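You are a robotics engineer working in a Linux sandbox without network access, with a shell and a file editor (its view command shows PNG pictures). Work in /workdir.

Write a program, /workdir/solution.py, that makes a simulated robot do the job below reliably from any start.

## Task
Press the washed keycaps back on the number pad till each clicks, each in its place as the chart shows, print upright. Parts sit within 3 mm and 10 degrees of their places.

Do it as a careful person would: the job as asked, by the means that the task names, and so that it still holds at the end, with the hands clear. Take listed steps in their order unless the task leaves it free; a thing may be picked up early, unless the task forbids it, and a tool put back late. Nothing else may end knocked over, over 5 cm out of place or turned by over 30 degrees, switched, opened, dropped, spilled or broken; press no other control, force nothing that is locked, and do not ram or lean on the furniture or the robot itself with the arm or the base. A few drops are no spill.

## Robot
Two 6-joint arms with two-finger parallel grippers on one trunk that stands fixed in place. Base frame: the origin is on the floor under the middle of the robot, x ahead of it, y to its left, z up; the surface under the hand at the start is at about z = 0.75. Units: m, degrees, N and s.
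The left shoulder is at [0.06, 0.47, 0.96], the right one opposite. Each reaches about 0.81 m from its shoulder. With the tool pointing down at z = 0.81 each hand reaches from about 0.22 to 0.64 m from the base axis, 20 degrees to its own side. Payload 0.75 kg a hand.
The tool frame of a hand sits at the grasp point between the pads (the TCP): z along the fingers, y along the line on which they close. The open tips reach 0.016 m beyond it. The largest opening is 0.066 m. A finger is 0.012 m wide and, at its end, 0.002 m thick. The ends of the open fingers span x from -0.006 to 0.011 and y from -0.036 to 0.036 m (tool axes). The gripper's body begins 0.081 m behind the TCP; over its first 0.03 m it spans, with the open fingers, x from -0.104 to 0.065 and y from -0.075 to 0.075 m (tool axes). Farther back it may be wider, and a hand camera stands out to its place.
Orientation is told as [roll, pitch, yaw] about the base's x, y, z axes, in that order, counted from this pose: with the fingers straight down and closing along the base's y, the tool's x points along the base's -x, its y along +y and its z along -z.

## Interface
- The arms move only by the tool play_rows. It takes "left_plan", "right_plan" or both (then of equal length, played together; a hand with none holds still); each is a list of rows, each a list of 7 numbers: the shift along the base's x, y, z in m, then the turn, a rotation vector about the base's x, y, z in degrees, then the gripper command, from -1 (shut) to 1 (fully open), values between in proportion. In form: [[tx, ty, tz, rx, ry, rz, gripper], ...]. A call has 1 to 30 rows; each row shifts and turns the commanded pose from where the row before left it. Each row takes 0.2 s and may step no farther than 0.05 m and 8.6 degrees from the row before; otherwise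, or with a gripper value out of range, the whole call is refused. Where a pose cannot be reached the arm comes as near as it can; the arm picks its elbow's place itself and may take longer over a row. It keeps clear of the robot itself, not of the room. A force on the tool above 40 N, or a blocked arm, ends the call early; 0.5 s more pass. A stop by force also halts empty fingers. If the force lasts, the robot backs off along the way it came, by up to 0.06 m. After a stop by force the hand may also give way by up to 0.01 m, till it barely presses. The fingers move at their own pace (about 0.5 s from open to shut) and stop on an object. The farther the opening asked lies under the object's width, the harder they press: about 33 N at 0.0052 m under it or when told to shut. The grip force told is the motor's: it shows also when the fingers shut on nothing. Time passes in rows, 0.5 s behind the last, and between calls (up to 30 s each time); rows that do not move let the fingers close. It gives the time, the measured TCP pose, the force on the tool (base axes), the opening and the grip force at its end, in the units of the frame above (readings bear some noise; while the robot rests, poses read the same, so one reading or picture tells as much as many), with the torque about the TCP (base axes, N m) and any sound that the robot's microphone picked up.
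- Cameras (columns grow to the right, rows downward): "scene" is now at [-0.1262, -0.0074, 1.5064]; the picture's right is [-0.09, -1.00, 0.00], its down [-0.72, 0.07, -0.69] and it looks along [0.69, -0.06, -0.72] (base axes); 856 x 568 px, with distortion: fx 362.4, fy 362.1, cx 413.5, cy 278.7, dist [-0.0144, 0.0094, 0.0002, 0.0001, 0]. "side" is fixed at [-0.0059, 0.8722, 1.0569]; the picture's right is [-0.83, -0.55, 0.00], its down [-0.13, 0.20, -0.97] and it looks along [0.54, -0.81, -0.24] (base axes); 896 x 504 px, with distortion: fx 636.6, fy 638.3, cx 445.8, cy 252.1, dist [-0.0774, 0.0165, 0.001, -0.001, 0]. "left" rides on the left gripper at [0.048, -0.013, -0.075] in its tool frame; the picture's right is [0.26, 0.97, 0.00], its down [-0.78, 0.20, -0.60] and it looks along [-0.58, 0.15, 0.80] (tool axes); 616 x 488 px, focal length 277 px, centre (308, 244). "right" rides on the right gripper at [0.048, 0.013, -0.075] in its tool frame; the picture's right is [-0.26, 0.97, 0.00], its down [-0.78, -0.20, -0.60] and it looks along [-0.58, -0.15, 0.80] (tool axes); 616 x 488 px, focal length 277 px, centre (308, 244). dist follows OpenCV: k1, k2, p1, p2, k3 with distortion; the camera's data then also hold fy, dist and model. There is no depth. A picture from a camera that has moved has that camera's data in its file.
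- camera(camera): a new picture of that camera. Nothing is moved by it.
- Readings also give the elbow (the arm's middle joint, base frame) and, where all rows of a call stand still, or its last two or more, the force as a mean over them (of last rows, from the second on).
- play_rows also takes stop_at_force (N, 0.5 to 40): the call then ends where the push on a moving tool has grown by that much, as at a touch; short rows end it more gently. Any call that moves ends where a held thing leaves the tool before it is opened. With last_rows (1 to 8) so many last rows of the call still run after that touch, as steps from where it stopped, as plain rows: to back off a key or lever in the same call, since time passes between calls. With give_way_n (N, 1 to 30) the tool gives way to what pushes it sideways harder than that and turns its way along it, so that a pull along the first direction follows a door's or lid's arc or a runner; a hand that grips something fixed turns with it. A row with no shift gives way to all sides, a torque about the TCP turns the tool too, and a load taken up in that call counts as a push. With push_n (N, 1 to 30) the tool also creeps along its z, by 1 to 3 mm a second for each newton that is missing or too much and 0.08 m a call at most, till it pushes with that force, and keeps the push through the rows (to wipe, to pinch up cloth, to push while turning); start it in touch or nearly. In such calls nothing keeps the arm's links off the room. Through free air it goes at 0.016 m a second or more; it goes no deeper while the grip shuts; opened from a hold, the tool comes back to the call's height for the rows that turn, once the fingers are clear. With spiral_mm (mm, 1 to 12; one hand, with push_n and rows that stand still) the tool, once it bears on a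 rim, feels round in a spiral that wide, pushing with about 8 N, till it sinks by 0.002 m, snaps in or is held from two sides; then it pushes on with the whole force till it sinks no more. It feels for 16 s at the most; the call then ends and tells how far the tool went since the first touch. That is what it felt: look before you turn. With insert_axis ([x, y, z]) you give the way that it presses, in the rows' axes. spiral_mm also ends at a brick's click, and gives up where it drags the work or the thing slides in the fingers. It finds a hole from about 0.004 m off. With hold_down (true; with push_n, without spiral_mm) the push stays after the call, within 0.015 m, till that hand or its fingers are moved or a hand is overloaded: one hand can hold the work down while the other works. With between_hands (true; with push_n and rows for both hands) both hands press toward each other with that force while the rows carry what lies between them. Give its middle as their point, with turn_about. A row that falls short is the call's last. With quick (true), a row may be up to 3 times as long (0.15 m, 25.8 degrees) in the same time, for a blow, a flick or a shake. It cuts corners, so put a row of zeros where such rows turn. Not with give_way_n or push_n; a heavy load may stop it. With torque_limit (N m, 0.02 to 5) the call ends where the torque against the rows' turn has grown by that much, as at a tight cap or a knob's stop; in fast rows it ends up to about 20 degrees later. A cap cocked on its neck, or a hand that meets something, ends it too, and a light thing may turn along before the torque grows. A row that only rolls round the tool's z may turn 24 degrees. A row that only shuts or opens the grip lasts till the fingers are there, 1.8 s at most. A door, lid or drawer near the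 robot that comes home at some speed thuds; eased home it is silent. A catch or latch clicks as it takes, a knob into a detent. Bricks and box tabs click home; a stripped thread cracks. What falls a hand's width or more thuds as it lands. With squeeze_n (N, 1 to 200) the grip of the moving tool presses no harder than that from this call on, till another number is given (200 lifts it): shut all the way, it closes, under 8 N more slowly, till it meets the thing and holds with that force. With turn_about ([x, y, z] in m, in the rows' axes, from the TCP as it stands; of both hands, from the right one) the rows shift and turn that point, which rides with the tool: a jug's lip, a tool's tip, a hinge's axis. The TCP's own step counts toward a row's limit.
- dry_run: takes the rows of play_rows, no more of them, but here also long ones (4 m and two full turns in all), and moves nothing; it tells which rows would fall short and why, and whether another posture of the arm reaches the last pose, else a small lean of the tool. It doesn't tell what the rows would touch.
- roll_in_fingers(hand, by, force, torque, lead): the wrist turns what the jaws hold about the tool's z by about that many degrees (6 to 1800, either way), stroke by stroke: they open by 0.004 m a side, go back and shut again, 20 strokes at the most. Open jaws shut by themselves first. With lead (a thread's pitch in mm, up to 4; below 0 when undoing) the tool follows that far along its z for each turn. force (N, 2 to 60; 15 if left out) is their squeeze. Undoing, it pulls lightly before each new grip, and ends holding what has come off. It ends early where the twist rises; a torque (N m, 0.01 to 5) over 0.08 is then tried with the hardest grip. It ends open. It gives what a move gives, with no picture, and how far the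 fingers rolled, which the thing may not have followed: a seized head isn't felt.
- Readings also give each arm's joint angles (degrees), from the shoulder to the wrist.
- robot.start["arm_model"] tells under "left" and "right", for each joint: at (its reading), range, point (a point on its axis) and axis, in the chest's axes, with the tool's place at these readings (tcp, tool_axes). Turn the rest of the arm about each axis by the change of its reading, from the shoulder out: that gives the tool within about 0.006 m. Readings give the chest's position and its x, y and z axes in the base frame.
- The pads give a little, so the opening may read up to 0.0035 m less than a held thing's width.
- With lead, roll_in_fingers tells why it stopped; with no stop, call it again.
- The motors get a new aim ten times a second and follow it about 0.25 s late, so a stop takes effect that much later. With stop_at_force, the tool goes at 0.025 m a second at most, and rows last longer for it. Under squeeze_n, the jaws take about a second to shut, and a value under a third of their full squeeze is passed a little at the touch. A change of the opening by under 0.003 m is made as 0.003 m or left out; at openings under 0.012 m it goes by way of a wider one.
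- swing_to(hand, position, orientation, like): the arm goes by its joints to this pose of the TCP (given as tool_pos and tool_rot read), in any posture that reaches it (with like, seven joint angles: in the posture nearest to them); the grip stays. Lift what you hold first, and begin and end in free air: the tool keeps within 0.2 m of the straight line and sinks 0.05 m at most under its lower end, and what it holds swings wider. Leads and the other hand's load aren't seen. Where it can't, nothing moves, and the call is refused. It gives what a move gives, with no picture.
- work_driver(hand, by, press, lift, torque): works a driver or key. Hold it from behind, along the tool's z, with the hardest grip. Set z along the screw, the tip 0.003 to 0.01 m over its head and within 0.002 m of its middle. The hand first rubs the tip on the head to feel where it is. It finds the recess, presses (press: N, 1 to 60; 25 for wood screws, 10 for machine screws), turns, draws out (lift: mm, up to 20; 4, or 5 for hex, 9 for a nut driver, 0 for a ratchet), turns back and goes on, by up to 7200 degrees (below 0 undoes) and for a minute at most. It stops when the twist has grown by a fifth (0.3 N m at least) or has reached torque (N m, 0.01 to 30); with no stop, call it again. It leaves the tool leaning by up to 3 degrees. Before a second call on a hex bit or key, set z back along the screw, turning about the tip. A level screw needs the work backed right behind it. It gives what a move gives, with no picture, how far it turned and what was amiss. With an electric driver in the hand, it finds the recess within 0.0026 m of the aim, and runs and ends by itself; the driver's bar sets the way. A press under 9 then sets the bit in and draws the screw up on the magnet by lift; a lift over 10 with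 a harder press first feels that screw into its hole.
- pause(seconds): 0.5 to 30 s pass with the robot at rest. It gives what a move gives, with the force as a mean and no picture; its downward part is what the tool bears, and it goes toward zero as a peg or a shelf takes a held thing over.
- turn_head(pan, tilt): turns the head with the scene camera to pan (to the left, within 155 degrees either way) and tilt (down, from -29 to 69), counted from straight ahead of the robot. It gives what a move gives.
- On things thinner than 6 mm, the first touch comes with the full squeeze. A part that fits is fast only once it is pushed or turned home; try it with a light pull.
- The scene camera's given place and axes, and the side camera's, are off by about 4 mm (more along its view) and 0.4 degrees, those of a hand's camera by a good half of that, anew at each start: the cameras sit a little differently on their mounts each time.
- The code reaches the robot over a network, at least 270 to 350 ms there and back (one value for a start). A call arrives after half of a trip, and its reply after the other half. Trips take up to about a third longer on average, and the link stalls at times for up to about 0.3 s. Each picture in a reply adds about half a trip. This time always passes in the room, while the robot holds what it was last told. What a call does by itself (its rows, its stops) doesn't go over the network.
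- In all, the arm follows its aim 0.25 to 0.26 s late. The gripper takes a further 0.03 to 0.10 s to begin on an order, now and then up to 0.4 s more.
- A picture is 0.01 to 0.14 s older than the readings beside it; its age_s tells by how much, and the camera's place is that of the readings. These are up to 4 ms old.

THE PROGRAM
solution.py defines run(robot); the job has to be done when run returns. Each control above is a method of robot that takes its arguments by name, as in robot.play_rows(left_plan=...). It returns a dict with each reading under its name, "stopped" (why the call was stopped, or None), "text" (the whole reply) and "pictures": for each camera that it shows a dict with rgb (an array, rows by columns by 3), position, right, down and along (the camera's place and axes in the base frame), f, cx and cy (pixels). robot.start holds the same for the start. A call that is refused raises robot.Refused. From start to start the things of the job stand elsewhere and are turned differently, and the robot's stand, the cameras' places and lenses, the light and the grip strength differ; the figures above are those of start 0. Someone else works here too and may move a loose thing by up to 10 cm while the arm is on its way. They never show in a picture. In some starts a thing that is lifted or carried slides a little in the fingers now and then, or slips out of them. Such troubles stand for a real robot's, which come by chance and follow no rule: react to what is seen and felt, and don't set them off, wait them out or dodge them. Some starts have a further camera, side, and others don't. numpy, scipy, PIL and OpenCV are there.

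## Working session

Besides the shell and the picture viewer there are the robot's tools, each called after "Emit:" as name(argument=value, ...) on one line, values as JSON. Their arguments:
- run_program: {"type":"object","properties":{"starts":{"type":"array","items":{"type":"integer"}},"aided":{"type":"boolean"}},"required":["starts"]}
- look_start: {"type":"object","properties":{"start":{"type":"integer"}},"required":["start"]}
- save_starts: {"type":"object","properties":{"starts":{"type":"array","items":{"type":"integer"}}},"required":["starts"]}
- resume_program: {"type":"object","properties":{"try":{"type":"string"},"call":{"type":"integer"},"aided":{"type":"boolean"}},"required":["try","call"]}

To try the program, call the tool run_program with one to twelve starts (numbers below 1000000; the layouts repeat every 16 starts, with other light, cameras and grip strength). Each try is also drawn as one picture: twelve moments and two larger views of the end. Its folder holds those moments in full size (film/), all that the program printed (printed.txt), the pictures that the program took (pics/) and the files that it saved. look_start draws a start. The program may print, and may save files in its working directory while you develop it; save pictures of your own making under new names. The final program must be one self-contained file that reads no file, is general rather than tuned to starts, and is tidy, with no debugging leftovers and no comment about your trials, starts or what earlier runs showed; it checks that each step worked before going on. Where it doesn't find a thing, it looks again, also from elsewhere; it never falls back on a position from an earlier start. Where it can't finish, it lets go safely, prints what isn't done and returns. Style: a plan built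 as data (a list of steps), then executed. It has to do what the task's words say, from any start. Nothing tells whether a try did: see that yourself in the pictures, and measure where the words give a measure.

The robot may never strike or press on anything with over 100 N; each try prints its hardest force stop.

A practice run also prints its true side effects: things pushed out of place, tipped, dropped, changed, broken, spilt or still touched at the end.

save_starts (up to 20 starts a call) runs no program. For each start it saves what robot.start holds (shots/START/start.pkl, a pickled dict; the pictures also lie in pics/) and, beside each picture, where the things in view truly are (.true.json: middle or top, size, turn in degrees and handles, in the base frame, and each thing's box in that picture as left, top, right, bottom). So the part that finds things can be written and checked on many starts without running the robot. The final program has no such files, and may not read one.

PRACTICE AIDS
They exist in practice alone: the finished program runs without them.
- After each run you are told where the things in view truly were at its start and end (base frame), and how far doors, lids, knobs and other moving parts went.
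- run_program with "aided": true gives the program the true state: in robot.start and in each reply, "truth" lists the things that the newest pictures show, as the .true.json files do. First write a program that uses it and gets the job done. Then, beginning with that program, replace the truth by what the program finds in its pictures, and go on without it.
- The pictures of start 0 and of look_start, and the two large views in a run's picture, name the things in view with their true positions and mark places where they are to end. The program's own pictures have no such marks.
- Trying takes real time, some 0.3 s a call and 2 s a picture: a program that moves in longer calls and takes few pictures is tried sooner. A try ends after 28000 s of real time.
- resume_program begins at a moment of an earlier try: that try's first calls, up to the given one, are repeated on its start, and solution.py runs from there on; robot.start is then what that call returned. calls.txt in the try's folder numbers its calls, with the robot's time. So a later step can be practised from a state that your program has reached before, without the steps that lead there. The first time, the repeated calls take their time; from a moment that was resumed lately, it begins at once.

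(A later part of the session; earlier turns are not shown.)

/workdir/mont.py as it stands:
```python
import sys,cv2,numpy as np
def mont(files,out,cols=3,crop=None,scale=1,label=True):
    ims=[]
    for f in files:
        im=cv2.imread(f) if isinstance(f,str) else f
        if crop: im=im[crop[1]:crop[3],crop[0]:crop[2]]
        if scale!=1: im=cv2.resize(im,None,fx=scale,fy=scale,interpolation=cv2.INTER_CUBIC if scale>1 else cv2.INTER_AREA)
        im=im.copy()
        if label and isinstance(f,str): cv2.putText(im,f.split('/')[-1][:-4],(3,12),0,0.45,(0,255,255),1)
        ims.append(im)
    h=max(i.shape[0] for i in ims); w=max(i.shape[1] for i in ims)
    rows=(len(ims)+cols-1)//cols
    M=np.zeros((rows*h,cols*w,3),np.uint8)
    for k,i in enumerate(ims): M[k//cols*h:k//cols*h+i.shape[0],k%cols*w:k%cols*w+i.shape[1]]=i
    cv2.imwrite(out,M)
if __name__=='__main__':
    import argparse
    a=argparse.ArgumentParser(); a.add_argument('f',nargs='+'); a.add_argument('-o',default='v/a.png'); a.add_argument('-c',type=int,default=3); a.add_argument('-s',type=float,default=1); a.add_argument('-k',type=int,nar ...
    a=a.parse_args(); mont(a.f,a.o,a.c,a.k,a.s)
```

```bash
cd /workdir; sed -n 286,420p s/job.py
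```

```text
            self.pad_lost = True
            raise Trouble('the pad is not where it was')
        log('pad', before=before, pose=pad, seated=set(self.seated))  #dbg
        self.note_pad(arm, pad)
        return pad

    def print_matches(self, arm, view):
        """How well the print of each seated cap in sight shows in its place."""
        marks = key_marks(view, self.sight_pad(arm, view, False), self.seated, 1)
        dbg('    MARKS', {k: round(float(m[0]), 2) for k, m in marks.items() if m[0] < 0.8}, len(marks))  #dbg
        return {key: mark[0] for key, mark in marks.items() if key in self.seated}

    # ------------------------------------------------------------ planning a cap's way

    def free_spots(self):
        """Poses for a cap on the bare table, well away from everything else."""
        points, room = MAP[::20, ::15], self.room[::20, ::15]
        points = points[(room > 45) & (points[..., 0] < np.polyval(self.wall, points[..., 1]) - 100) & (abs(points[..., 1]) < 330)]
        taken = [(pad, 130) for pad in self.pads.values()] + [(cap, 60) for cap in self.caps.values()]
        return np.array([shift(*point[:2], TABLE + CAP_HEIGHT) @ yaw(angle) for point in points for angle in range(0, 360, 30)
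                         if all(norm(point[:2] - thing[:2, 3]) > distance for thing, distance in taken)])

    def setback_costs(self, step, key, arm, options):
        return SETBACK_COST * np.square([self.setbacks[step, key, arm.hand, grip.quarter] for grip in options])

    def taking(self, key):
        """Setbacks in taking a cap from a tray are counted apart from those on the table."""
        return 'take' if self.is_on_tray(self.caps[key][:2, 3]) else 'retake'

    def is_blocked(self, arm, key, tool, gap):
        """Whether the open fingers would come down on something else than a cap."""
        others = {other: cap for other, cap in self.caps.items() if other != key and norm((cap - tool)[:2, 3]) < 70}
        return is_hindered(tool, gap, self.pads[arm], self.seated, others) or meets_rim(tool, gap, self.trays)

    def route(self, key):
        """The arm and the grip for a cap, the tool's pose in the cap's frame, and where the cap is to be put down
        if it cannot go straight to its stem: to be taken by another grip, or to be turned over. None if no grip will do."""
        cap, spots = self.caps[key], self.free_spots()
        options = [grip for grip in grips(key) if is_upright(cap) or grip.aside == grip.quarter % 180 == 0]
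        tools, own_costs = np.array([grip.tool for grip in options]), np.array([grip.cost for grip in options])
        if is_upright(cap):
            ends = {arm: np.array([pad @ place(key)]) for arm, pad in self.pads.items()}
            end_costs = np.array([seating_cost(key, grip, self.seated) for grip in options])
        else:
            ends, end_costs = dict.fromkeys(self.arms, spots @ RIGHTING), 0
        finish = {arm: end_costs + self.setback_costs('seat', key, arm, options)
                  + handling_costs(arm, ends[arm][:, None] @ tools, self.wall) for arm in self.arms}
        at_spots = {arm: handling_costs(arm, spots[:, None] @ tools, self.wall) for arm in self.arms}
        onward = np.min([(own_costs + self.setback_costs('retake', key, arm, options) + at_spots[arm]
                          + finish[arm].min(0)).min(1) for arm in self.arms], 0)
        onward += DETOUR_COST + SETBACK_COST * self.setbacks['detour', key] + spots[:, 0, 3] / 200
        routes = []
        for arm, frame in itertools.product(self.arms, stances(key, cap)):
            blocked = [self.is_blocked(arm, key, tool, grip_width(key, inv(tool) @ cap) + CLEARANCE) for tool in frame @ tools]
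            take = (own_costs + np.where(blocked, np.inf, 0) + self.setback_costs(self.taking(key), key, arm, options)
                    + handling_costs(arm, frame @ tools, self.wall))
            for costs, targets in ((finish[arm], [None] if is_upright(cap) else ends[arm]),
                                   (at_spots[arm] + onward[:, None], spots)):
                target, option = np.unravel_index((take + costs).argmin(), costs.shape)
                routes.append((take[option] + costs[target, option], arm, options[option], frame, targets[target]))
        cost, arm, grip, frame, spot = min(routes, key=lambda route: route[0])
        dbg('ROUTE', key, 'cost %.1f' % cost, arm.hand, grip.quarter, '%d%s' % (grip.lean, '/%d' % grip.aside if grip.aside else ''), None if spot is None else to_vector(spot), 't=%d' % (_time.time() - _T0))  #dbg
        if not np.isfinite(cost):
            return None
        return arm, grip, inv(cap) @ frame @ grip.tool, None if spot is None else resting(key, spot @ inv(frame) @ cap, TABLE)

    # ------------------------------------------------------------ handling a cap

    def close_on(self, arm, key, tool, cap):
        """Come down to a pose and close the fingers on a cap. Where something is in their way, higher up will do."""
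        trim = arm.trim
        for _ in range(10):
            if carry(arm.pose, TIP)[2] < carry(tool, TIP)[2] - 1.1:
                arm.rise(7)  # the shoulder sticks on smaller moves upwards
            error = arm.nudge(tool, TIP)
            dbg('      grasp error', error, error @ tool[:3, :3])  #dbg
            if abs(error @ tool[:3, 1]) < 1.2 and norm(error[:2]) < 1.6 and abs(error[2]) < 1.1:
                break
        if error[2] > 1.1:
            arm.trim = trim  # fingers that are held up teach nothing about the joints
        if norm(error[:2]) > 4 or not -4.5 < error[2] < 5.5:
            raise Trouble(f'the fingers do not get to the {key} cap')
        if error[2] > 3:
            arm.relax()
        arm.grip(LIGHT_SQUEEZE)
        self.caps.pop(key, None)
        self.held = key, inv(arm.pose) @ cap
        if arm.opening < 6:
            raise Trouble(f'the fingers missed the {key} cap')

    def pick(self, arm, key, grip):
        """Take a loose cap, with the tool at a pose in its frame, and lift it."""
        self.use(arm)
        width, arm.gap = grip_width(key, inv(grip)), OPEN
        arm.go(raised(self.caps[key] @ grip))
        cap = self.sight_cap(arm, key, False)
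        arm.set_gap(width + CLEARANCE)
        arm.approach(cap @ grip, GRIP_DEPTH + (8 if is_upright(cap) else 13))
        cap = self.sight_cap(arm, key, True)
        self.close_on(arm, key, cap @ grip, cap)
        if abs(arm.opening + 1 - width) > 3.5:
            self.let_go(arm, CLEARANCE)
            raise Trouble(f'the fingers closed on something other than the {key} cap')
        arm.go(raised(arm.pose), pace=20)
        if is_upright(cap):
            self.check_grip(arm, arm.look())

    def clear_away(self, arms, key, middle):
        """Take a cap of which only the middle is known, with the fingers clear of the pad, to the bare table."""
        gap, options = 36 + 2 * stretch(key).max(), []
        for arm, angle, lean in itertools.product(arms, range(0, 360, 15), (0, 15, -15, 30, -30, 42)):
            tool = shift(*middle) @ shift(0, 0, -3) @ yaw(angle) @ pitch(lean) @ DOWN @ shift(*-TIP)
            higher = max(shortfall(inv(self.pads[arm]) @ tool, np.arange(0, gap + 4, 4), self.seated) + 1.5, 0)
            tool, way = shift(0, 0, higher) @ tool, ('clear', key, angle % 180 // 45)
            options.append((handling_costs(arm, tool, self.wall) + higher + abs(lean) / 10 + SETBACK_COST * self.setbacks[way]
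                            + DETOUR_COST * self.is_blocked(arm, key, tool, gap), arm, way, tool))
        cost, arm, way, tool = min(options, key=lambda option: option[0])
        dbg('STRAY clear', key, 'cost %.1f' % cost, carry(inv(self.pads[arm]), middle), carry(inv(self.pads[arm]) @ tool, TIP), heading(inv(self.pads[arm]) @ tool))  #dbg
        self.setbacks[way] += 1
        self.last_seen[key] = middle[:2]
        self.groped.append(middle)
        if not np.isfinite(cost):
            raise Trouble(f'the {key} cap is out of reach')
        self.use(arm)
        arm.gap = gap
        arm.go(raised(tool))
        arm.approach(tool, 16)
        arm.look()  #dbg
        self.close_on(arm, key, tool, shift(*middle) @ roll(180) @ shift(*-SOCKET / 2))
        dbg('      opening', arm.opening)  #dbg
        self.groped.clear()
        self.put_aside(arm)

    def holding(self, arm, cap):
        """The tool's pose that brings the held cap to a pose, leaning a little if the arm falls short."""
```

```bash
cd /workdir; cat s/arm.py s/plan.py s/scene.py
```

```text
# ---------------------------------------------------------------- the arms

UPPER_ARM, FOREARM, HAND = np.array([59.55, 0, 300]), 300, 199.7
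STIFFNESS = np.array([43, 265, 227, 10.4, 80, 10.4])  # of the joints, N m per radian
DOWN = pitch(180)
OPEN = 66
TIP = np.array([3.7, 0, 15.2])  # between the ends of the fingers, in the tool's frame
# One finger, counted from its gripping face, and three edges of its outline as the hand camera sees it.
FINGER = np.vstack([box((-1.2, 8.7), (0, 2), (15.3,)), box((-10.8, 14.2), (2.5, 13.7), (-12,)),
                    box((-24, 21), (6, 28), (-48,))])
FINGER_EDGES = np.array([[[9.314, 3.455, 12], [14.194, 13.688, -12]], [[8.5, 0.253, 15.395], [2, 0.064, 14.99]],
                         [[-2.673, 0.547, 11], [-20.795, 5.487, -40]]])


class Trouble(Exception):
    """Something did not go as planned."""


def fingers(points, opening):
    return [(points + [0, opening / 2, 0]) * [1, side, 1] for side in (1, -1)]


class Arm:
    """One arm, steered in joint angles (radians) with allowance for the friction and give of its joints."""

    def __init__(self, robot, hand):
        model = robot.start['arm_model'][hand]
        self.robot, self.hand, self.side = robot, hand, 1 if hand == 'left' else -1
        self.shoulder = 1000 * (np.array(model['point'][1]) + robot.start['chest position'])
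        self.signs = np.where([1, 0, 0, 1, 0, 1], model['axis'][0][2], 1)
        self.mount = shift(47.7, -12.7 * self.side, -75.45)
        self.mount[:3, :3] = Rotation.from_matrix([[0.256 * self.side, -0.7757, -0.5768],
                                                   [0.9667, 0.2055 * self.side, 0.1525 * self.side],
                                                   [0, -0.5967, 0.8025]]).as_matrix()
        self.aim, self.joint_aims, self.trim = None, None, np.zeros(6)
        self.gap, self.white = OPEN, None
        self.clicked, self.pops = False, []
        self.read(robot.start)

    def links(self, q):
        waist = shift(*self.shoulder) @ turn(2, q[..., 0])
        upper = waist @ turn(1, q[..., 1])
        elbow = upper @ shift(*UPPER_ARM) @ turn(1, q[..., 2])
        forearm = elbow @ shift(0, 0, FOREARM) @ turn(2, q[..., 3])
        wrist = forearm @ turn(1, q[..., 4])
        return waist, upper, elbow, forearm, wrist, wrist @ turn(2, q[..., 5]) @ shift(0, 0, HAND)

    def forward(self, q):
        return self.links(q)[5]

    def jacobian(self, q, point=np.zeros(3)):
        """How each joint moves a point of the tool (three rows) and turns the tool (three rows)."""
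        links = self.links(q)
        axes = np.array([link[:3, axis] for link, axis in zip(links, (2, 1, 1, 2, 1, 2))])
        levers = carry(links[5], point) - np.array([link[:3, 3] for link in links])
        return np.vstack([np.cross(axes, levers).T, axes.T])

    def inverse(self, poses):
        """The joint angles for poses of the tool, NaN where they are out of reach."""
        x, y, z = np.moveaxis(poses[..., :3, 3] - HAND * poses[..., :3, 2] - self.shoulder, -1, 0)
        upper, crank = norm(UPPER_ARM), np.arctan2(UPPER_ARM[0], UPPER_ARM[2])
        with np.errstate(invalid='ignore'):
            bend = np.arccos((x * x + y * y + z * z - upper ** 2 - FOREARM ** 2) / (2 * upper * FOREARM))
        waist, elbow = np.arctan2(y, x), bend + crank
        lift = np.arctan2(np.hypot(x, y), z) - np.arctan2(FOREARM * np.sin(bend), upper + FOREARM * np.cos(bend)) - crank
        rest = turn(1, -lift - elbow) @ turn(2, -waist) @ poses
        return np.stack([waist, lift, elbow, np.arctan2(rest[..., 1, 2], rest[..., 0, 2]),
                         np.arccos(np.clip(rest[..., 2, 2], -1, 1)), np.arctan2(rest[..., 2, 1], -rest[..., 2, 0])], -1)

    def read(self, reply):
        """Take the joint angles from a reply, refined by the finer reading of the tool's position."""
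        q = np.radians(np.delete(reply[self.hand + '_joint angles'], 2)) * self.signs
        slopes = self.jacobian(q)[:3]
        miss = 1000 * np.array(reply[self.hand + '_tool_pos']) - self.forward(q)[:3, 3]
        self.joints = q + slopes.T @ np.linalg.solve(slopes @ slopes.T + 290 ** 2 * np.eye(3), miss)
        self.pose = self.forward(self.joints)
        self.opening = 1000 * reply[self.hand + '_opening']
        self.load = reply[self.hand + '_contact_force'][2]
        self.listen(reply)
        self.reply = reply  #dbg

    def listen(self, reply):
        """A cap snaps as it goes home, and pops as it comes off."""
        self.clicked |= 'snap' in str(reply.get('heard'))
        if 'pop' in str(reply.get('heard')):
            self.pops.append(carry(self.pose, TIP))

    def call(self, control, **arguments):
        try:
            reply = control(**arguments)
        except self.robot.Refused as refusal:
            self.aim = None
            raise Trouble(f'a move of the {self.hand} arm was refused: {refusal}') from None
        self.read(reply)
        note = [l for l in reply['text'].split('\n') if not l.startswith(('time', 'left', 'right', 'chest', 'head', 'heard: snap'))]  #dbg
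        if note: dbg('      NOTE', note, self.opening, carry(self.pose, TIP))  #dbg
        if reply['stopped']:
            self.aim = None
            raise Trouble(f'the {self.hand} arm was {reply["stopped"]}')

    def swing(self, pose):
        """Swing through free air, which also tells where the arm is aimed."""
        orientation = Rotation.from_matrix((pose @ DOWN)[:3, :3]).as_euler('xyz', degrees=True)
        self.call(self.robot.swing_to, hand=self.hand, position=(pose[:3, 3] / 1000).tolist(),
                  orientation=orientation.tolist())
        self.aim, self.joint_aims = pose, self.inverse(pose)

    def play(self, aims):
        rows = []
        for at, to in zip([self.aim, *aims], aims):
            step = np.r_[(to - at)[:3, 3] / 1000, to_vector(to @ inv(at))[:3]]
            count = 1 + int(max(norm(step[:3]) / 0.049, norm(step[3:]) / 8.5))
            rows += [step / count] * count
        self.play_rows(rows)
        self.aim = aims[-1]

    def play_rows(self, rows, **options):
        rows = [[*map(float, row), float(2 * self.gap / OPEN - 1)] for row in rows]
        for first in range(0, len(rows), 30):
            self.call(self.robot.play_rows, **{self.hand + '_plan': rows[first:first + 30]}, **options)

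    def slack(self, q):
        """The middle and half the width of the band in which a joint's aim may lie without moving it."""
        reach = norm((self.forward(q)[:3, 3] - self.shoulder)[:2])
        middle = np.radians([0, 0.25 - 0.0029 * reach, -0.35, 0, -0.05, 0])
        return middle + self.trim, np.radians([0.15, 0.2 + 0.0013 * reach, 0.38, 0.1, 0.1, 0.06])

    def move(self, goal, pace=35, still=()):
        """Move to joint angles, by at most pace mm a row, and settle there. Still joints keep their aims."""
        if np.isnan(goal).any():
            raise Trouble(f'a pose is out of the {self.hand} arm\'s reach')
        start, target = self.joints, self.forward(goal)
        middle, half = self.slack(goal)
        for joint in still:
            middle[joint] = self.joint_aims[joint] - goal[joint]
        self.joint_aims = goal + middle
        way = np.clip((goal - start) / np.radians(0.06), -1, 1)
        for count in itertools.count(1):
            shares = np.linspace(0, 1, count + 1)[1:]
            path = start + shares[:, None] * (goal - start)
            poses = self.forward(path)
            dip = self.pose[2, 3] + shares * (target - self.pose)[2, 3] - poses[:, 2, 3]
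            path[:, 1] -= np.maximum(dip, 0) / norm((poses[:, :3, 3] - self.shoulder)[:, :2], axis=1)
            aims = self.forward(path + middle + way * half)
            steps = np.array([to_vector(inv(at) @ to) for at, to in zip([self.pose, *poses], poses)])
            if norm(steps[:, 3:], axis=1).max() <= pace and norm(steps[:, :3], axis=1).max() <= 6.5:
                break
        self.play([*aims, aims[-1], aims[-1], self.forward(self.joint_aims)])
        log('move', hand=self.hand, start=start, goal=goal, end=self.joints, middle=middle, half=half, count=count, force=self.reply[self.hand + '_contact_force'])  #dbg

    def go(self, pose, pace=35):
        self.move(self.inverse(pose), pace)

    def nearby(self, q, pose, point):
        """Joint angles close to q that bring a point of the tool and the tool's heading to where a pose
        has them. The waist and the elbow, whose friction spoils small moves, stay as they are."""
        q, used = q.copy(), [1, 3, 4, 5]
        for _ in range(4):
            now = self.forward(q)
            miss = np.r_[carry(pose, point) - carry(now, point), np.radians(to_vector(pose @ inv(now))[2])]
            q[used] += np.linalg.solve(self.jacobian(q, point)[np.ix_([0, 1, 2, 5], used)], miss)
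        return q

    def approach(self, pose, height):
        """Go to that far above a pose, from where small moves lead on to it."""
        self.move(self.nearby(self.inverse(pose), shift(0, 0, height) @ pose, TIP), pace=18)

    def rise(self, height):
        self.nudge(shift(0, 0, height) @ self.pose, TIP, False)

    def nudge(self, pose, point, free=True):
        """A small exact move of a point of the tool. Gives the error that is left. Moves through free air
        also teach how this arm's joints sag."""
        start, goal = self.joints, self.nearby(self.joints, pose, point)
        self.move(goal, pace=8, still=(0, 2))
        error = carry(self.pose, point) - carry(pose, point)
        if free and norm(error[:2]) < 7 and error[2] < 4:
            moved = np.array([0, goal[1] - start[1] > np.radians(0.2) or error[2] < -2.5, 0, 1, 1, 1])
            self.trim = self.trim + 0.2 * moved * np.clip(goal - self.joints, -0.005, 0.005)
        return error

    def press(self, goal, force):
        """Push down with about that force, at joint angles where the tool meets something. The push is aimed
        a little outwards, since the arm gives way inwards, and sways to and fro to find the straight way."""
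        outward = np.array([np.cos(goal[0]), np.sin(goal[0]), 0])
        shares, slants = [0.2, 0.4, 0.6, 0.8, 1, 1, 1, 1, 1, 1, 1, 1], [0.25] * 6 + [0.45, 0.45, 0.05, 0.05, 0.25, 0.25]
        pushes = force * np.array([share * (slant * outward - [0, 0, 1]) for share, slant in zip(shares, slants)])
        self.play(self.forward(goal + self.slack(goal)[0] + pushes @ self.jacobian(goal, TIP)[:3] / 1000 / STIFFNESS))
        dbg('      press', force, self.reply[self.hand + '_contact_force'], 'opening', self.opening, 'click' * self.clicked)  #dbg

    def get_clear(self):
        """After a call that ended early: rise, and find out again where the arm is aimed."""
        self.play_rows([[0, 0, 0.01, 0, 0, 0]] * 2 + [[0, 0, 0.03, 0, 0, 0]] * 4)
        self.swing(shift(0, 0, 20) @ self.pose)

    def relax(self):
        self.move(self.joints)

    def set_gap(self, gap, **options):
        self.gap = gap
        self.play_rows([np.zeros(6)], **options)

    def grip(self, squeeze):
        self.set_gap(0, squeeze_n=squeeze)

    def look(self):
        """A picture of the hand's camera, with the fingers hidden."""
        reply = self.robot.camera(camera=self.hand)
        self.listen(reply)
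        rgb = reply['pictures'][self.hand]['rgb']
        log('look', hand=self.hand, pose=self.pose, mount=self.mount, opening=self.opening, rgb=rgb, white=self.white)  #dbg
        view = View(rgb, self.pose @ self.mount, self.white)
        return view.without([(self.pose, finger) for finger in fingers(FINGER, self.opening)], 3)

    def calibrate(self, view):
        """Over the bare table, take its colour and find how the camera sits on the hand, from the outline
        of the open fingers. True if that shows well."""
        self.white = np.median(view.rgb[view.free * view.grey > np.median(view.grey[view.free > 0])], 0)
        shares = [np.linspace(0.08, 0.92, count)[:, None] for count in (14, 6, 14)]
        points = np.vstack([a + share * (b - a) for (a, b), share in zip(FINGER_EDGES, shares)])
        ahead = np.vstack([a + (share + 0.01) * (b - a) for (a, b), share in zip(FINGER_EDGES, shares)])
        inside = np.tile([3, 5, -2], (len(points), 1))
        points, ahead, inside = (np.vstack(fingers(part, self.opening)) for part in (points, ahead, inside))
        pose = self.pose
        for reach in (22, 12, 6, 3, 2):
            pixels = view.project(pose, points)
            normals = (view.project(pose, ahead) - pixels)[:, ::-1] * [1, -1]
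            outward = np.sign(np.sum((pixels - view.project(pose, inside)) * normals, 1))
            normals *= (outward / norm(normals, axis=1))[:, None]
            offsets, _ = find_edges(np.log(view.grey + 15) if reach > 3 else view.grey, pixels, normals, reach, 1)
            clue = points, normals / max(0.3, reach / 6), pixels + offsets[:, None] * normals
            pose = adjust(view, pose, [clue], self.pose, (0.15, 0.15, 0.15, 3, 3, 3))
        dbg('   mount', self.hand, to_vector(inv(self.pose) @ pose), np.median(abs(offsets)).round(2), np.mean(abs(offsets) < 0.7).round(2))  #dbg
        if np.mean(abs(offsets) < 0.7) < 0.85:
            return False
        self.mount = inv(pose) @ view.pose
        return True


# ---------------------------------------------------------------- choosing grips

GRIP_DEPTH = 8.7  # of the fingertips under a cap's top; only that low down are its sides steep
CLEARANCE, RELEASE = 10, 6  # by how much the fingers are wider than a cap to take it, and to let it go
CRUISE = TABLE + 75  # height of the fingertips on the way
SOCKET = np.array([0, 0, -CAP_HEIGHT])
# Outermost points of the hand's body and its camera, and points all over a finger's end, in the tool's frame.
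HAND_BODY = np.vstack([box((-104,), (-25, 25), (-85, -111)), box((65,), (-30, 30), (-70, -111)),
                       box((-35, 35), (-75, 75), (-81, -111))])
FINGER_END = np.vstack([np.linspace(ring[:2], ring[2:], 4).reshape(-1, 3)
                        for ring in np.linspace(FINGER[:4], FINGER[4:8], 10)])
CROWDING_COST, DETOUR_COST, SETBACK_COST = 25, 5, 2
RIGHTING = shift(0, 0, -4) @ pitch(70) @ shift(0, 0, 7)  # a turn after which a tumbled cap falls on its next face

Grip = collections.namedtuple('Grip', 'quarter lean aside tool cost')


def grips(key):
    """The ways to hold a cap: the quarter turn and the lean of the hand, how far aside from a long cap's
    middle it holds, and so its pose in the cap's frame. A leaning fingertip holds with its lower corner."""
    found = []
    for quarter, lean in itertools.product(range(0, 360, 90), range(-30, 41, 5)):
        corner = TIP - [4 * np.clip(lean / 15, -1, 1), 0, 0]
        for aside in (0, -8, 8, -11, 11) if stretch(key)[quarter // 90 % 2] else (0,):
            tool = yaw(quarter) @ shift(aside, 0, -GRIP_DEPTH) @ pitch(lean) @ DOWN @ shift(*-corner)
            found.append(Grip(quarter, lean, aside, tool, (lean / 12) ** 2 - lean / 40 + abs(aside) / 2))
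    return found


def grip_depth(held):
    """How far the fingertips reach under the top of a cap that has this pose in the tool's frame."""
    return -carry(inv(held), TIP + box((-5, 5), (0,), (0,)))[:, 2].min()


def grip_width(key, held):
    return np.ptp(carry(held, SHAPES[key])[:, 1])


def raised(tools, z=CRUISE):
    """The same poses of the tool with the fingertips at a height."""
    tools = tools.copy()
    tools[..., 2, 3] = z - tools[..., 2, :3] @ TIP
    return tools


def strain(arm, tools, wall):
    """How awkward poses of the tool are for an arm; infinite near its limits or near an obstacle.
    A stretched arm is inexact. The wall is the line x = wall[0] * y + wall[1] beyond which things may stand."""
    _, lift, elbow, forearm, wrist, spin = np.moveaxis(np.degrees(arm.inverse(tools)), -1, 0)
    x, y, z = np.moveaxis(tools[..., :3, :3] @ HAND_BODY.T + tools[..., :3, 3:], -2, 0)
    beyond = np.max(x - np.maximum(np.polyval(wall, y), tools[..., :1, 3] - 25), -1)
    clear = (beyond < 45) & np.all(z > np.where(x < 205, TABLE + 105, TABLE + 22), -1)
    within = (lift < 66) & (elbow > 32) & (abs(forearm) < 120) & (wrist > 22) & (wrist < 120) & (abs(spin) < 163)
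    excess = np.maximum([(lift - 58) / 4, (66 - elbow) / 7, (40 - wrist) / 10, beyond / 20], 0)
    return np.where(clear & within, np.sum(excess ** 2, 0) + (spin / 160) ** 4, np.inf)


def handling_costs(arm, tools, wall):
    """The cost of coming down to each of an array of poses of the tool."""
    return np.maximum(strain(arm, tools, wall), strain(arm, raised(tools), wall))


def shortfall(tool, openings, seated):
    """By how much a pose of the tool in the pad's frame is too low for the fingers to move through
    some openings clear of the stems and the seated caps."""
    points = carry(tool, np.vstack([finger for opening in openings for finger in fingers(FINGER_END, opening)]))
    return np.max(relief(points, seated) - points[:, 2])


def is_crowded(key, held, seated):
    """Whether seated caps are in the way of the fingers that hold a cap at its place and open there."""
    tool, width = place(key) @ inv(held), grip_width(key, held)
    with_caps, without = (shortfall(tool, (width, width + RELEASE), caps) for caps in (seated, ()))
    return with_caps > max(without, 0)


def is_hindered(tool, opening, pad, seated, caps):
    """Whether the open fingers would come down on the pad or on one of some loose caps."""
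    ends = carry(tool, np.vstack(fingers(FINGER_END[:32], opening)))
    return shortfall(inv(pad) @ tool, [opening], seated) > 0 or any(
        np.all(abs(carry(inv(cap), ends) - SOCKET / 2)[:, :2] < 10 + stretch(key), 1).any() for key, cap in caps.items())


def meets_rim(tool, opening, trays):
    """Whether the open fingers stand across the rim of a tray that is close by."""
    tips = carry(tool, np.vstack(fingers(TIP, opening)))[:, :2]
    return any(abs(inset(tray, tips).mean()) < opening / 2 + 10 and np.ptp(inset(tray, tips)) > 0.75 * opening
               for tray in trays)


def lacks_room(key, grip, seated):
    return any(is_crowded(key, shift(x, 0, 0) @ inv(grip.tool), seated) for x in (-1, 1))


def seating_cost(key, grip, seated):
    """The cost of a grip at a key: few keys on the camera's side, or no room for the fingers."""
    frame = inv(place(key) @ yaw(grip.quarter))
    in_sight = sum((frame @ place(other))[0, 3] < grip.aside - 5 for other in CHART)
    return 6 / (in_sight + 0.4) + CROWDING_COST * lacks_room(key, grip, seated)


# ---------------------------------------------------------------- the table from the head camera

TABLE = 750
MAP_SCALE = 0.5
MAP = grid(350, 800, MAP_SCALE) + [550, 0, TABLE]


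def top_view(picture):
    """The head camera's picture laid out on the table, and where it has any."""
    axes = np.array([picture['right'], picture['down'], picture['along']])
    seen = (MAP - 1000 * np.array(picture['position'])) @ axes.T
    flat = seen[..., :2] / np.maximum(seen[..., 2:], 1)
    x, y = np.moveaxis(flat, -1, 0)
    k1, k2, p1, p2, k3 = picture.get('dist', np.zeros(5))
    r2 = x * x + y * y
    flat = flat * (1 + r2 * (k1 + r2 * (k2 + r2 * k3)))[..., None]
    flat += np.stack([2 * p1 * x * y + p2 * (r2 + 2 * x * x), 2 * p2 * x * y + p1 * (r2 + 2 * y * y)], -1)
    pixels = flat * [picture['f'], picture.get('fy', picture['f'])] + [picture['cx'], picture['cy']]
    inside = (r2 < 4) & np.all((pixels >= 0) & (pixels < picture['rgb'].shape[1::-1]), -1)
    return sample(picture['rgb'].astype(np.float32), pixels, cv2.INTER_LINEAR), inside


def patches(mask):
    """The table points of each connected patch of a mask, the largest first."""
    count, labels = cv2.connectedComponents(mask.astype(np.uint8))
    return sorted((MAP[labels == label, :2].astype(np.float32) for label in range(1, count)), key=len, reverse=True)


def overview(picture):
    """The corners of each tray, the middle of the pad if its red stems show, and for each point of
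    the map how far the bare table reaches around it."""
    top, inside = top_view(picture)
    grey = top.mean(2)
    white = np.median(top[inside & (grey > np.percentile(grey[inside], 70))], 0)
    red, green, blue = np.moveaxis(blur(top / white, 1), -1, 0)
    total = red + green + blue + 0.1
    bluish = inside & ((blue - red) / total > 0.1) & (total < 1.8)
    bluish = cv2.morphologyEx(bluish.astype(np.uint8), cv2.MORPH_OPEN, np.ones((5, 5)))
    trays = [cv2.boxPoints(cv2.minAreaRect(patch)) for patch in patches(bluish)[:2]
             if len(patch) > 15000 * MAP_SCALE ** 2]
    crimson = inside & ((red - green - abs(green - blue)) / total > 0.04) & (total < 1.2)
    stems = patches(cv2.morphologyEx(crimson.astype(np.uint8), cv2.MORPH_CLOSE, np.ones((11, 11))))
    pad = stems[0].mean(0) if stems and len(stems[0]) > 1200 * MAP_SCALE ** 2 else None
    _, labels = cv2.connectedComponents((inside & (total > 1.8)).astype(np.uint8))
    bare = labels == np.bincount(labels[labels > 0], minlength=1).argmax()
    return trays, pad, cv2.distanceTransform(bare.astype(np.uint8), cv2.DIST_L2, 5) / MAP_SCALE
```

```bash
cd /workdir; cat s/head.py s/dbg.py s/geo.py s/parts.py; cat t13.py; cat sm.sh
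```

```text
"""Press the washed keycaps back on the number pad.

The hand cameras read each cap's print and find the pad by its switches. A cap is picked up, set down
and taken anew if the other arm or another grip is needed, lined up over its stem by eye, and pressed
until its click is heard. PLAN, at the end, lists the steps. Lengths are in mm.
"""
import base64
import collections
import copy
import itertools
import zlib

import cv2
import numpy as np
from numpy.linalg import inv, norm
from scipy.ndimage import gaussian_filter
from scipy.spatial.transform import Rotation
import pickle, builtins, time as _time  #dbg
np.set_printoptions(suppress=True, linewidth=200, precision=2)  #dbg
cv2.setNumThreads(1)  #dbg
_T0 = _time.time()  #dbg
def dbg(*a):  #dbg
    with open('dbg.txt', 'a') as f: builtins.print(*a, file=f)  #dbg
_LOOKS = [0]  #dbg
def log(kind, **kw):  #dbg
    if kind == 'look':  #dbg
        kw['sum'] = int(kw.pop('rgb').sum()); _LOOKS[0] += 1; dbg('    look', _LOOKS[0], kw['hand'], 't=%d' % (_time.time() - _T0))  #dbg
    with open('log.pkl', 'ab') as f: pickle.dump(dict(kind=kind, **kw), f)  #dbg
_CALLS = [0]  #dbg
class Counting:  #dbg
    def __init__(self, robot): self._r = robot; self.start = robot.start; self.Refused = robot.Refused  #dbg
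    def __getattr__(self, name):  #dbg
        def call(**kw):  #dbg
            _CALLS[0] += 1; return getattr(self._r, name)(**kw)  #dbg
        return call  #dbg
def checkpoint(job):  #dbg
    state = {k: v for k, v in job.__dict__.items() if k not in ('robot', 'arms')}  #dbg
    for k, v in state.items():  #dbg
        if isinstance(v, Arm): state[k] = ('ARM', v.hand)  #dbg
        if isinstance(v, dict) and v and isinstance(next(iter(v)), Arm): state[k] = {('ARM', a.hand): p for a, p in v.items()}  #dbg
    arms = [{k: v for k, v in a.__dict__.items() if k not in ('robot', 'reply')} for a in job.arms]  #dbg
    with open('states.pkl', 'ab') as f: f.write(zlib.compress(pickle.dumps((_CALLS[0], state, arms)), 1).hex().encode() + b'\n')  #dbg
    return _CALLS[0]  #dbg
def restore(robot, folder, call):  #dbg
    states = [pickle.loads(zlib.decompress(bytes.fromhex(l))) for l in open('/workdir/runs/%s/states.pkl' % folder)]  #dbg
    _CALLS[0], state, arms = [s for s in states if s[0] == call][-1]  #dbg
    now = robot.start; robot.start = pickle.load(open('/workdir/shots/0/start.pkl', 'rb'))  #dbg
    job = Job(robot); robot.start = now  #dbg
    for a, d in zip(job.arms, arms): a.__dict__.update(d)  #dbg
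    arm = lambda k: job.arms[k[1] == 'right'] if isinstance(k, tuple) and k[:1] == ('ARM',) else k  #dbg
    for k, v in state.items(): setattr(job, k, {arm(a): p for a, p in v.items()} if isinstance(v, dict) else arm(v) if isinstance(v, tuple) and isinstance(v[0], str) else v)  #dbg
    job.setbacks = collections.Counter(job.setbacks)  #dbg
    return job  #dbg

# ---------------------------------------------------------------- poses (4 x 4 matrices, mm)

def turn(axis, angle):
    """Turn about a coordinate axis by an angle, or an array of angles, in radians."""
    angle = np.asarray(angle, float)
    pose = np.zeros(angle.shape + (4, 4))
    i, j = (axis + 1) % 3, (axis + 2) % 3
    pose[..., axis, axis] = pose[..., 3, 3] = 1
    pose[..., i, i] = pose[..., j, j] = np.cos(angle)
    pose[..., j, i] = np.sin(angle)
    pose[..., i, j] = -np.sin(angle)
    return pose


def roll(degrees):
    return turn(0, np.radians(degrees))


def pitch(degrees):
    return turn(1, np.radians(degrees))


def yaw(degrees):
    return turn(2, np.radians(degrees))


def shift(x, y, z):
    pose = np.eye(4)
    pose[:3, 3] = x, y, z
    return pose


def from_vector(vector):
    """Pose from a rotation vector in degrees followed by a shift."""
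    pose = shift(*vector[3:])
    pose[:3, :3] = Rotation.from_rotvec(vector[:3], degrees=True).as_matrix()
    return pose


def to_vector(pose):
    return np.r_[Rotation.from_matrix(pose[:3, :3]).as_rotvec(degrees=True), pose[:3, 3]]


def carry(pose, points):
    return points @ pose[:3, :3].T + pose[:3, 3]


def heading(pose):
    return np.degrees(np.arctan2(pose[1, 0], pose[0, 0]))


def angle_between(a, b):
    return np.degrees(np.arccos(np.clip(np.sum(a * b, -1), -1, 1)))


def levelled(pose, z):
    return shift(*pose[:2, 3], z) @ yaw(heading(pose))


def box(xs, ys, zs):
    return np.array(list(itertools.product(xs, ys, zs)), float)


# ---------------------------------------------------------------- the pad and its caps

# The chart: column, row (from the lamp's end), width and height of each key, in keys.
CHART = {
    'lock': (0, 0, 1, 1), 'slash': (1, 0, 1, 1), 'star': (2, 0, 1, 1), 'minus': (3, 0, 1, 1),
    'seven': (0, 1, 1, 1), 'eight': (1, 1, 1, 1), 'nine': (2, 1, 1, 1), 'plus': (3, 1.5, 1, 2),
    'four': (0, 2, 1, 1), 'five': (1, 2, 1, 1), 'six': (2, 2, 1, 1),
    'one': (0, 3, 1, 1), 'two': (1, 3, 1, 1), 'three': (2, 3, 1, 1), 'enter': (3, 3.5, 1, 2),
    'zero': (0.5, 4, 2, 1), 'dot': (2, 4, 1, 1),
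}
GREY_CAPS = ('lock', 'slash', 'star', 'minus', 'plus')  # these have white print
KEY_PITCH = 19.05

# A cap's frame lies in the middle of its top, with y towards the top of the print. Its profile
# is half width, depth under the top and corner radius.
CAP_PROFILE = [(6.45, 0, 1.2), (7.24, 0.89, 1.7), (8.66, 6.56, 1.1), (9.02, 12.36, 1.1)]
CAP_HEIGHT = 12.36

# The pad's frame lies in the middle of the keys, with y towards the lamp. Heights in that frame:
PAD_FOOT, CASE_TOP, STEM_FOOT, STEM_TOP, SEATED_TOP = -21.8, -4.8, 0.9, 4.4, 13.18
CASE = box((-45.75, 45.75), (-55.3, 63.3), (-6.3, PAD_FOOT))
SWITCH = np.vstack([box((-half, half), (-half, half), (z,))
                    for half, z in ((7.5, CASE_TOP), (6, STEM_FOOT), (2, STEM_TOP))])


def place(key, z=SEATED_TOP):
    """Where a key belongs, in the pad's frame."""
    column, row = CHART[key][:2]
    return shift((column - 1.5) * KEY_PITCH, (2 - row) * KEY_PITCH, z)


def stretch(key):
    """By how much a cap's half width and half height exceed those of a single key."""
    return (np.array(CHART[key][2:]) - 1) * KEY_PITCH / 2


def cap_shape(key):
    points = []
    for half, depth, radius in CAP_PROFILE:
        for quarter, side in enumerate([(1, 1), (-1, 1), (-1, -1), (1, -1)]):
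            for angle in np.radians(90 * quarter + np.array([0, 30, 60, 90])):
                corner = side * (half - radius + stretch(key))
                points.append([*(corner + radius * np.array([np.cos(angle), np.sin(angle)])), -depth])
    return np.array(points)


SHAPES = {key: cap_shape(key) for key in CHART}


def colour_of(key):
    return 'grey' if key in GREY_CAPS else 'orange' if key == 'enter' else 'cream'


def relief(points, seated):
    """The height of the pad under points in its frame, with a little to spare; beside it, far down."""
    halves, depths, _ = np.transpose(CAP_PROFILE)
    on_case = np.all((points[..., :2] > CASE.min(0)[:2] - 1) & (points[..., :2] < CASE.max(0)[:2] + 1), -1)
    heights = np.where(on_case, CASE_TOP, 2 * PAD_FOOT)
    for key in CHART:
        offsets = abs(points - place(key)[:3, 3])[..., :2]
        if key in seated:
            over = SEATED_TOP - np.interp(np.max(offsets - stretch(key), -1) - 0.5, halves, depths, right=np.inf)
        else:
            over = np.interp(offsets.max(-1), (4, 5, 8), (STEM_TOP, STEM_FOOT, STEM_FOOT), right=-np.inf)
        heights = np.maximum(heights, over)
    return heights


def resting(key, cap, z):
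    """The same pose of a cap with its lowest point at a height."""
    return shift(0, 0, z - carry(cap, SHAPES[key])[:, 2].min()) @ cap


def is_upright(cap):
    return cap[2, 2] > 0.8


def lies(key):
    """The ways in which a cap can rest, around its middle, each with the turn after which it looks the same."""
    centred = shift(0, 0, CAP_HEIGHT / 2)
    if not stretch(key).any():
        return [(centred, 90), (pitch(180) @ centred, 90), (pitch(97) @ centred, 360)]
    return [(centred, 180), (pitch(180) @ centred, 180), (pitch(97) @ centred, 360), (roll(97) @ centred, 360)]


def middle_of(cap):
    return carry(cap, np.array([0, 0, -7]))


def stances(key, cap):
    """The poses that an upright cap in the same place might have. If the cap lies on its side or its back,
    turning it about the y axis of such a pose rights it."""
    if is_upright(cap):
        return [cap]
    ways = [-cap[:3, 2]] if cap[2, 2] > -0.8 else [sign * cap[:3, axis] for axis in (0, 1) for sign in (1, -1)
                                                   if not stretch(key)[axis]]
    top = shift(*middle_of(cap)[:2], carry(cap, SHAPES[key])[:, 2].min() + CAP_HEIGHT + 1)
    return [top @ turn(2, np.arctan2(way[1], way[0])) for way in ways]
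import os
os.environ['PARTS']='head dbg legends geo parts see scene arm plan job'
exec(open('lib.py').read()); VERB=False
rng=np.random.default_rng(0)
for run in sorted(glob.glob('runs/038_*')):
  for rep in range(2):
    first=pickle.loads(zlib.decompress(bytes.fromhex(open(run+'/states.pkl').readline())))[0]
    class R: start=None
    job=restore(R,run[5:],first)
    turn_=yaw(rng.uniform(0,360))
    job.pads={a:p@turn_ for a,p in job.pads.items()}
    out=[]
    for key in ORDER:
        if key not in job.caps: job.seated.add(key); continue
        s=''; fails=rng.choice([0,2,3])
        for n in range(20):
            step=job.taking(key); r=job.route(key)
            if r is None: s+='N'; break
            arm,grip,tool,spot=r
            if fails and rng.random()<0.7:
                fails-=1; st=step if spot is not None or rng.random()<0.6 else 'seat'
                job.setbacks.update([(st,key),(st,key,arm.hand,grip.quarter)]); s+='x'; continue
            if spot is None: s+='S' if not lacks_room(key,grip,job.seated) else 'C'; job.seated.add(key); job.caps.pop(key); break
            job.caps[key]=shift(*rng.normal(0,4,2),0)@spot@yaw(rng.normal(0,4)); job.setbacks['detour',key]+=1; s+='d'
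        out.append(s)
    print(run[5:],' '.join(out),flush=True)
#!/bin/bash
# compact summary of a run's log
for r in "$@"; do echo "== $r"
awk '/^ROUTE/{printf "\n%d %s %s %s q%s l%s %s", NR,$2,$4,substr($5,1,1),$6,$7,($8=="None"?"":"relay"); g=0} /grasp error/{g++} /crowded/{printf " CROWD"} /held /&&/tip/{d=$NF; sub(/\]/,"",d); if(d=="")d=$(NF-1); printf " g%d d%.1f m%s",g,d,$4} /^    over/{printf " o"} /contact/{printf " c"} /press /{printf " p%s%s",$2,($NF=="click"?"*":"")} /RETRY/{printf " RETRY"} /NO CLICK/{$1="";$2="";$3="";printf " NOCLICK%s",$0} /ON STEM/{$1="";$2="";printf " STEM%s",$0} /FINGERTIP/{printf " f"} /^TROUBLE/{printf " !%d:%s",NR,substr($0,9,70)} /heard/{match($0,/heard: [a-z, ]*/); printf " {%s}",substr($0,RSTART+7,RLENGTH-7)} /^STRAY/{printf "\n%d %s",NR,$0} END{print ""}' runs/$r/dbg.txt | sed 's/  */ /g'; done
```

```bash
cd /workdir; grep -n "TROUBLE\|NOTE" runs/047_start127/dbg.txt | cut -c1-420 | head -20; echo; grep -n "CHECK" runs/047_start125/dbg.txt | head -5; grep -n "TROUBLE\|STRAY" runs/047_start125/dbg.txt | cut -c1-200 | head; cat lib.py | head -40
```

```text
347:      NOTE ['stopped in row 3 (left hand): the held thing left the tool; the commanded pose is now the measured one'] 0.0 [344.19 -40.34 806.88]
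348:TROUBLE the left arm was stopped in row 3 (left hand): the held thing left the tool; the commanded pose is now the measured one 
376:      NOTE ['stopped in row 4 (left hand): the held thing left the tool; the commanded pose is now the measured one'] 0.0 [584.03 169.66 782.01]
377:TROUBLE the left arm was stopped in row 4 (left hand): the held thing left the tool; the commanded pose is now the measured one 
784:      NOTE ['stopped in row 4 (left hand): the held thing left the tool; the commanded pose is now the measured one'] 0.0 [534.38 210.6  828.28]
785:TROUBLE the left arm was stopped in row 4 (left hand): the held thing left the tool; the commanded pose is now the measured one 
786:TROUBLE a move of the left arm was refused: it found no way there; nothing moved 
787:TROUBLE a move of the left arm was refused: it found no way there; nothing moved 
788:TROUBLE a move of the left arm was refused: it found no way there; nothing moved 
789:TROUBLE a move of the left arm was refused: it found no way there; nothing moved 
790:TROUBLE a move of the left arm was refused: it found no way there; nothing moved 
791:TROUBLE a move of the left arm was refused: it found no way there; nothing moved 
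792:TROUBLE a move of the left arm was refused: it found no way there; nothing moved 
793:TROUBLE a move of the left arm was refused: it found no way there; nothing moved 
794:TROUBLE a move of the left arm was refused: it found no way there; nothing moved 
795:TROUBLE a move of the left arm was refused: it found no way there; nothing moved 
796:TROUBLE a move of the left arm was refused: it found no way there; nothing moved 
797:TROUBLE a move of the left arm was refused: it found no way there; nothing moved 
798:TROUBLE a move of the left arm was refused: it found no way there; nothing moved 
799:TROUBLE a move of the left arm was refused: it found no way there; nothing moved 

52:CHECK 30
64:CHECK 50
154:CHECK 144
185:CHECK 173
228:CHECK 207
69:TROUBLE the four cap is not where it was 
71:STRAY search four [289.77   5.89]
152:TROUBLE the four cap is not to be found 
817:STRAY inspect set() set()
818:STRAY search four [289.77   5.89]
870:TROUBLE the four cap is not to be found 
import pickle,sys,glob,json,os,time
for f in os.environ.get('PARTS','head legends geo parts see scene arm').split(): exec(compile(open(f's/{f}.py').read(),f's/{f}.py','exec'))
np.set_printoptions(suppress=True,linewidth=200,precision=2)
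from mont import mont
def camT(p):
    R=np.array([p['right'],p['down'],p['along']]).T
    u,s,v=np.linalg.svd(R); T=np.eye(4); T[:3,:3]=u@v; T[:3,3]=np.array(p['position'])*1000; return T
VERB=True
def dbg(*a):
    if VERB: print(*a)
cv2.setNumThreads(1)
def logs(run):
    L=[]
    with open(f'runs/{run}/log.pkl','rb') as f:
        while 1:
            try: L.append(pickle.load(f))
            except EOFError: break
    looks=[e for e in L if e['kind']=='look']; files=sorted([f for f in glob.glob(f'runs/{run}/pics/*.png') if 'left' in f or 'right' in f],key=lambda f:int(os.path.basename(f).split('_')[0])); files=[f for f in files if not os.path.basename(f).startswith('000')]
    for e,f in zip(looks,files[-len(looks):] if len(files)>=len(looks) else files): e['file']=f
    white={}
    for e in looks:
        if e['hand'] not in white and 'file' in e:
            v=view_of(e); white[e['hand']]=np.median(v.rgb[v.free*v.grey>np.median(v.grey[v.free>0])],0)
        if e.get('white') is None: e['white']=white.get(e['hand'])
    return L
def view_of(e):
    rgb=cv2.imread(e['file'])[...,::-1]; assert int(rgb.sum())==e['sum']
    return View(rgb,e['pose']@e['mount'],e.get('white')).without([(e['pose'],f) for f in fingers(FINGER,e['opening'])],3)
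def mkarm(h):
    class R: start=pickle.load(open('shots/0/start.pkl','rb'))
    return Arm(R,h)
```

```bash
cd /workdir; ./sm.sh 047_start127 | cut -c1-330; tail -30 runs/047_start127/calls.txt | cut -c1-260
```

```text
== 047_start127

52 four 7.9 r q90 l-5 relay g2 d-8.1 m0.97
64 four 0.9 l q180 l5 g4 d-9.5 m0.95 o o o c c p20*
104 lock 3.0 l q90 l-10 g1 d-8.2 m0.98 o o o c p20*
145 star 3.6 l q90 l-15 g1 d-7.5 m0.96 o o o c p20*
184 dot 12.9 r q270 l25 relay g6 d-7.7 m0.90
202 dot 0.8 l q0 l0 g1 d-9.4 m0.96 g1 d-7.0 m0.95 o o o c p20*
235 five 1.3 l q180 l5 g1 d-8.0 m0.98 g1 d-5.9 m0.98 o o o c p20*
278 slash 14.4 r q180 l0 relay g1 d-16.8 m0.69
288 slash 7.9 l q180 l20 g1 d-3.3 m0.95 o o o c p20*
325 minus 23.4 r q270 l15 relay g3 d-3.5 m0.92
337 minus 14.8 l q0 l-30 !348:the left arm was stopped in row 3 (left hand): the held thing left the
350 STRAY search minus [345.53 -37.01]
354 minus 16.7 l q0 l-30 g2 d-3.0 m0.95 o !377:the left arm was stopped in row 4 (left hand): the held thing left the
379 STRAY search minus [584.5 173.61] STEM 0.97 0.86 [ 0.43 3.98 0.1 0.15 -0.03 1.02] STEM 0.98 0.97 [ 1.76 -0.12 -3.32 -0.04 -0.06 0.85] f f f p20*
405 three 1.6 l q270 l5 g5 d-9.1 m0.97 o o o c p20*
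448 nine 2.5 l q90 l-10 g6 d-9.0 m0.97 o o c p20*
483 seven 8.0 r q180 l0 relay g3 d-7.9 m0.93
496 seven 1.5 l q90 l-10 g1 d-9.2 m0.96 o o c p20*
526 enter 2.6 l q0 l-10 g2 d-8.9 m0.93 o o o c p20*
562 zero 7.2 r q180 l0 relay g2 d-9.4 m0.96
574 zero 0.8 l q180 l0 g2 d-8.9 m0.97 g2 d-7.8 m0.98 o o c c c c RETRY o o c p20 p27*
627 one 11.3 r q90 l-20 relay g2 d-5.6 m0.96
639 one 1.5 l q270 l0 g1 d-9.2 m0.97 o o c p20*
668 plus 7.7 l q90 l-10/-11 g3 d-7.9 m0.96 o o c STEM 0.93 0.65 [-1.01 0.36 -0.44 0.07 0.18 0.98] f f f p20*
707 eight 36.6 r q90 l-15 relay g1 d-7.3 m0.97
717 eight 26.8 l q90 l-10 g4 d-7.9 m0.98 CROWD o o STEM 0.98 0.80 [ 3.4 -1.52 3.12 -0.5 0.96 -0.53] f f f p20*
754 two 26.2 l q180 l5 g2 d-11.5 m0.98 CROWD o RETRY !785:the left arm was stopped in row 4 (left hand): the held thing left the !786:a move of the left arm was refused: it found no way there; nothing mov !787:a move of the left arm was refused: it found no way there; nothing mov !788:a move of the left arm was refused: it found
748 1482.2 s play_rows
749 1483.9 s play_rows
750 1485.5 s play_rows
751 1485.9 s camera
752 1488.0 s play_rows
753 1490.2 s play_rows
754 1491.5 s play_rows
755 1493.1 s play_rows
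756 1494.8 s play_rows
757 1496.4 s play_rows
758 1497.9 s play_rows
759 1499.4 s play_rows
760 1501.0 s play_rows
761 1502.3 s play_rows
762 1503.8 s play_rows
763 1505.1 s play_rows
764 1506.5 s play_rows
765 1508.0 s play_rows
766 1509.3 s play_rows
767 1510.8 s play_rows
768 1512.2 s play_rows
769 1513.6 s play_rows
770 1515.0 s play_rows
771 1516.4 s play_rows
772 1517.8 s play_rows
773 1519.2 s play_rows
774 1520.6 s play_rows
775 1522.0 s play_rows
776 1523.4 s play_rows
777 1524.8 s play_rows
```

```bash
cd /workdir; ls -t x | head; cat x/$(ls -t x | head -1); sed -n 750,786p runs/047_start127/dbg.txt | cut -c1-200; grep -n "swing" runs/047_start127/calls.txt; cat t17.py
```

```text
e10.py
e9.py
e8.py
e7.py
e6.py
e5.py
e4.py
e3.py
e2.py
e1.py

def run(robot):
    folder, call, key = ('040_start2', 561, 'enter') if robot.start['time'] < 1230 else ('040_start9', 641, 'seven')
    robot = Counting(robot)
    job = restore(robot, folder, call)
    plan = [Step(Job.mount, (key,)), Step(Job.inspect_if_in_doubt)]
    if key == 'enter':
        plan += [Step(lambda job: job.arms[0].pops.append((job.pads[job.arms[0]] @ place('enter'))[:3, 3])), Step(Job.inspect_if_in_doubt)]
    while plan:
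        step, *plan = plan
        attempt(job, step)
        plan = repairs(job) + plan
    print(job.seated)
    look 161 left t=1950
      pad 13 of 13 score 0.95 edge 1.00/92 [ 0.4   0.06  0.18 -1.13  1.98 -0.42]
    MARKS {} 13
CHECK 726
ROUTE two cost 26.2 left 180 5 None t=1950
    look 162 left t=1956
      found two match 0.96 share 1.00 sharp 1.8 [  5.38  -0.06 -67.57 497.04 494.3  766.85]
    look 163 left t=1962
      found two match 0.97 share 1.00 sharp 2.6 [  5.03  -0.29 -67.87 495.05 490.21 767.14]
      grasp error [ 1.65 -1.72  1.11] [ 2.25 -0.97 -0.95]
      grasp error [0.84 0.34 0.82] [ 0.03 -0.97 -0.76]
    look 164 left t=1972
      held two match 0.98 share 0.98 [20.25  3.74  0.21  1.33 -1.53  3.62] opening 18.5 tip [  0.93  -1.2  -11.53]
    look 165 left t=1978
      track 0.98 [-0.19  0.03 -0.01]
      pad 13 of 13 score 0.96 edge 0.94/84 [-0.92  1.57  1.54 -4.55  0.45 -5.96]
    crowded
    look 166 left t=1983
      track 0.98 [-0.21  0.02 -0.01]
      pad 9 of 9 score 0.94 edge 0.92/76 [ 0.08  0.21 -0.27  2.43 -2.18  0.24]
    over [-3.46  2.77  6.14] [-0.13 -0.24  0.25]
      steer [-4.    4.05 -7.87]
      steer [ 3.11 -1.08  0.53]
      steer [ 1.96 -1.27  1.31]
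      steer [-0.57 -0.15 -3.66]
      steer [ 4.96 -3.48  7.79]
      steer [ 2.27 -0.63  4.2 ]
      steer [ 2.98 -1.07  4.49]
      steer [-0.29 -0.26  2.73]
      steer [ 0.27 -0.43  3.14]
      steer [ 0.38 -0.12  1.09]
    look 167 left t=2011
      track 0.98 [-1.66  0.19 -0.3 ]
RETRY two
      NOTE ['stopped in row 4 (left hand): the held thing left the tool; the commanded pose is now the measured one'] 0.0 [534.38 210.6  828.28]
TROUBLE the left arm was stopped in row 4 (left hand): the held thing left the tool; the commanded pose is now the measured one 
TROUBLE a move of the left arm was refused: it found no way there; nothing moved 
1:1 1.9 s swing_to
2:2 4.5 s swing_to
326:326 656.7 s swing_to
355:355 722.6 s swing_to
exec(open('lib.py').read())
R=[]
for run in sorted(glob.glob('runs/04[67]_*')+glob.glob('runs/038_*')):
    last=None
    with open(run+'/log.pkl','rb') as f:
        while 1:
            try: e=pickle.load(f)
            except EOFError: break
            if e['kind']=='look': last=e
            if e['kind']=='held':
                h=inv(last['pose'])@e['pose']; t=np.degrees(np.arcsin(h[1,2])); R.append(t)
                if abs(t)>7: print(run[5:],e['key'],'roll %.1f'%t,'opening',last['opening'],carry(inv(h),TIP))
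print(len(R),np.percentile(np.abs(R),[50,90,95,99]))
```

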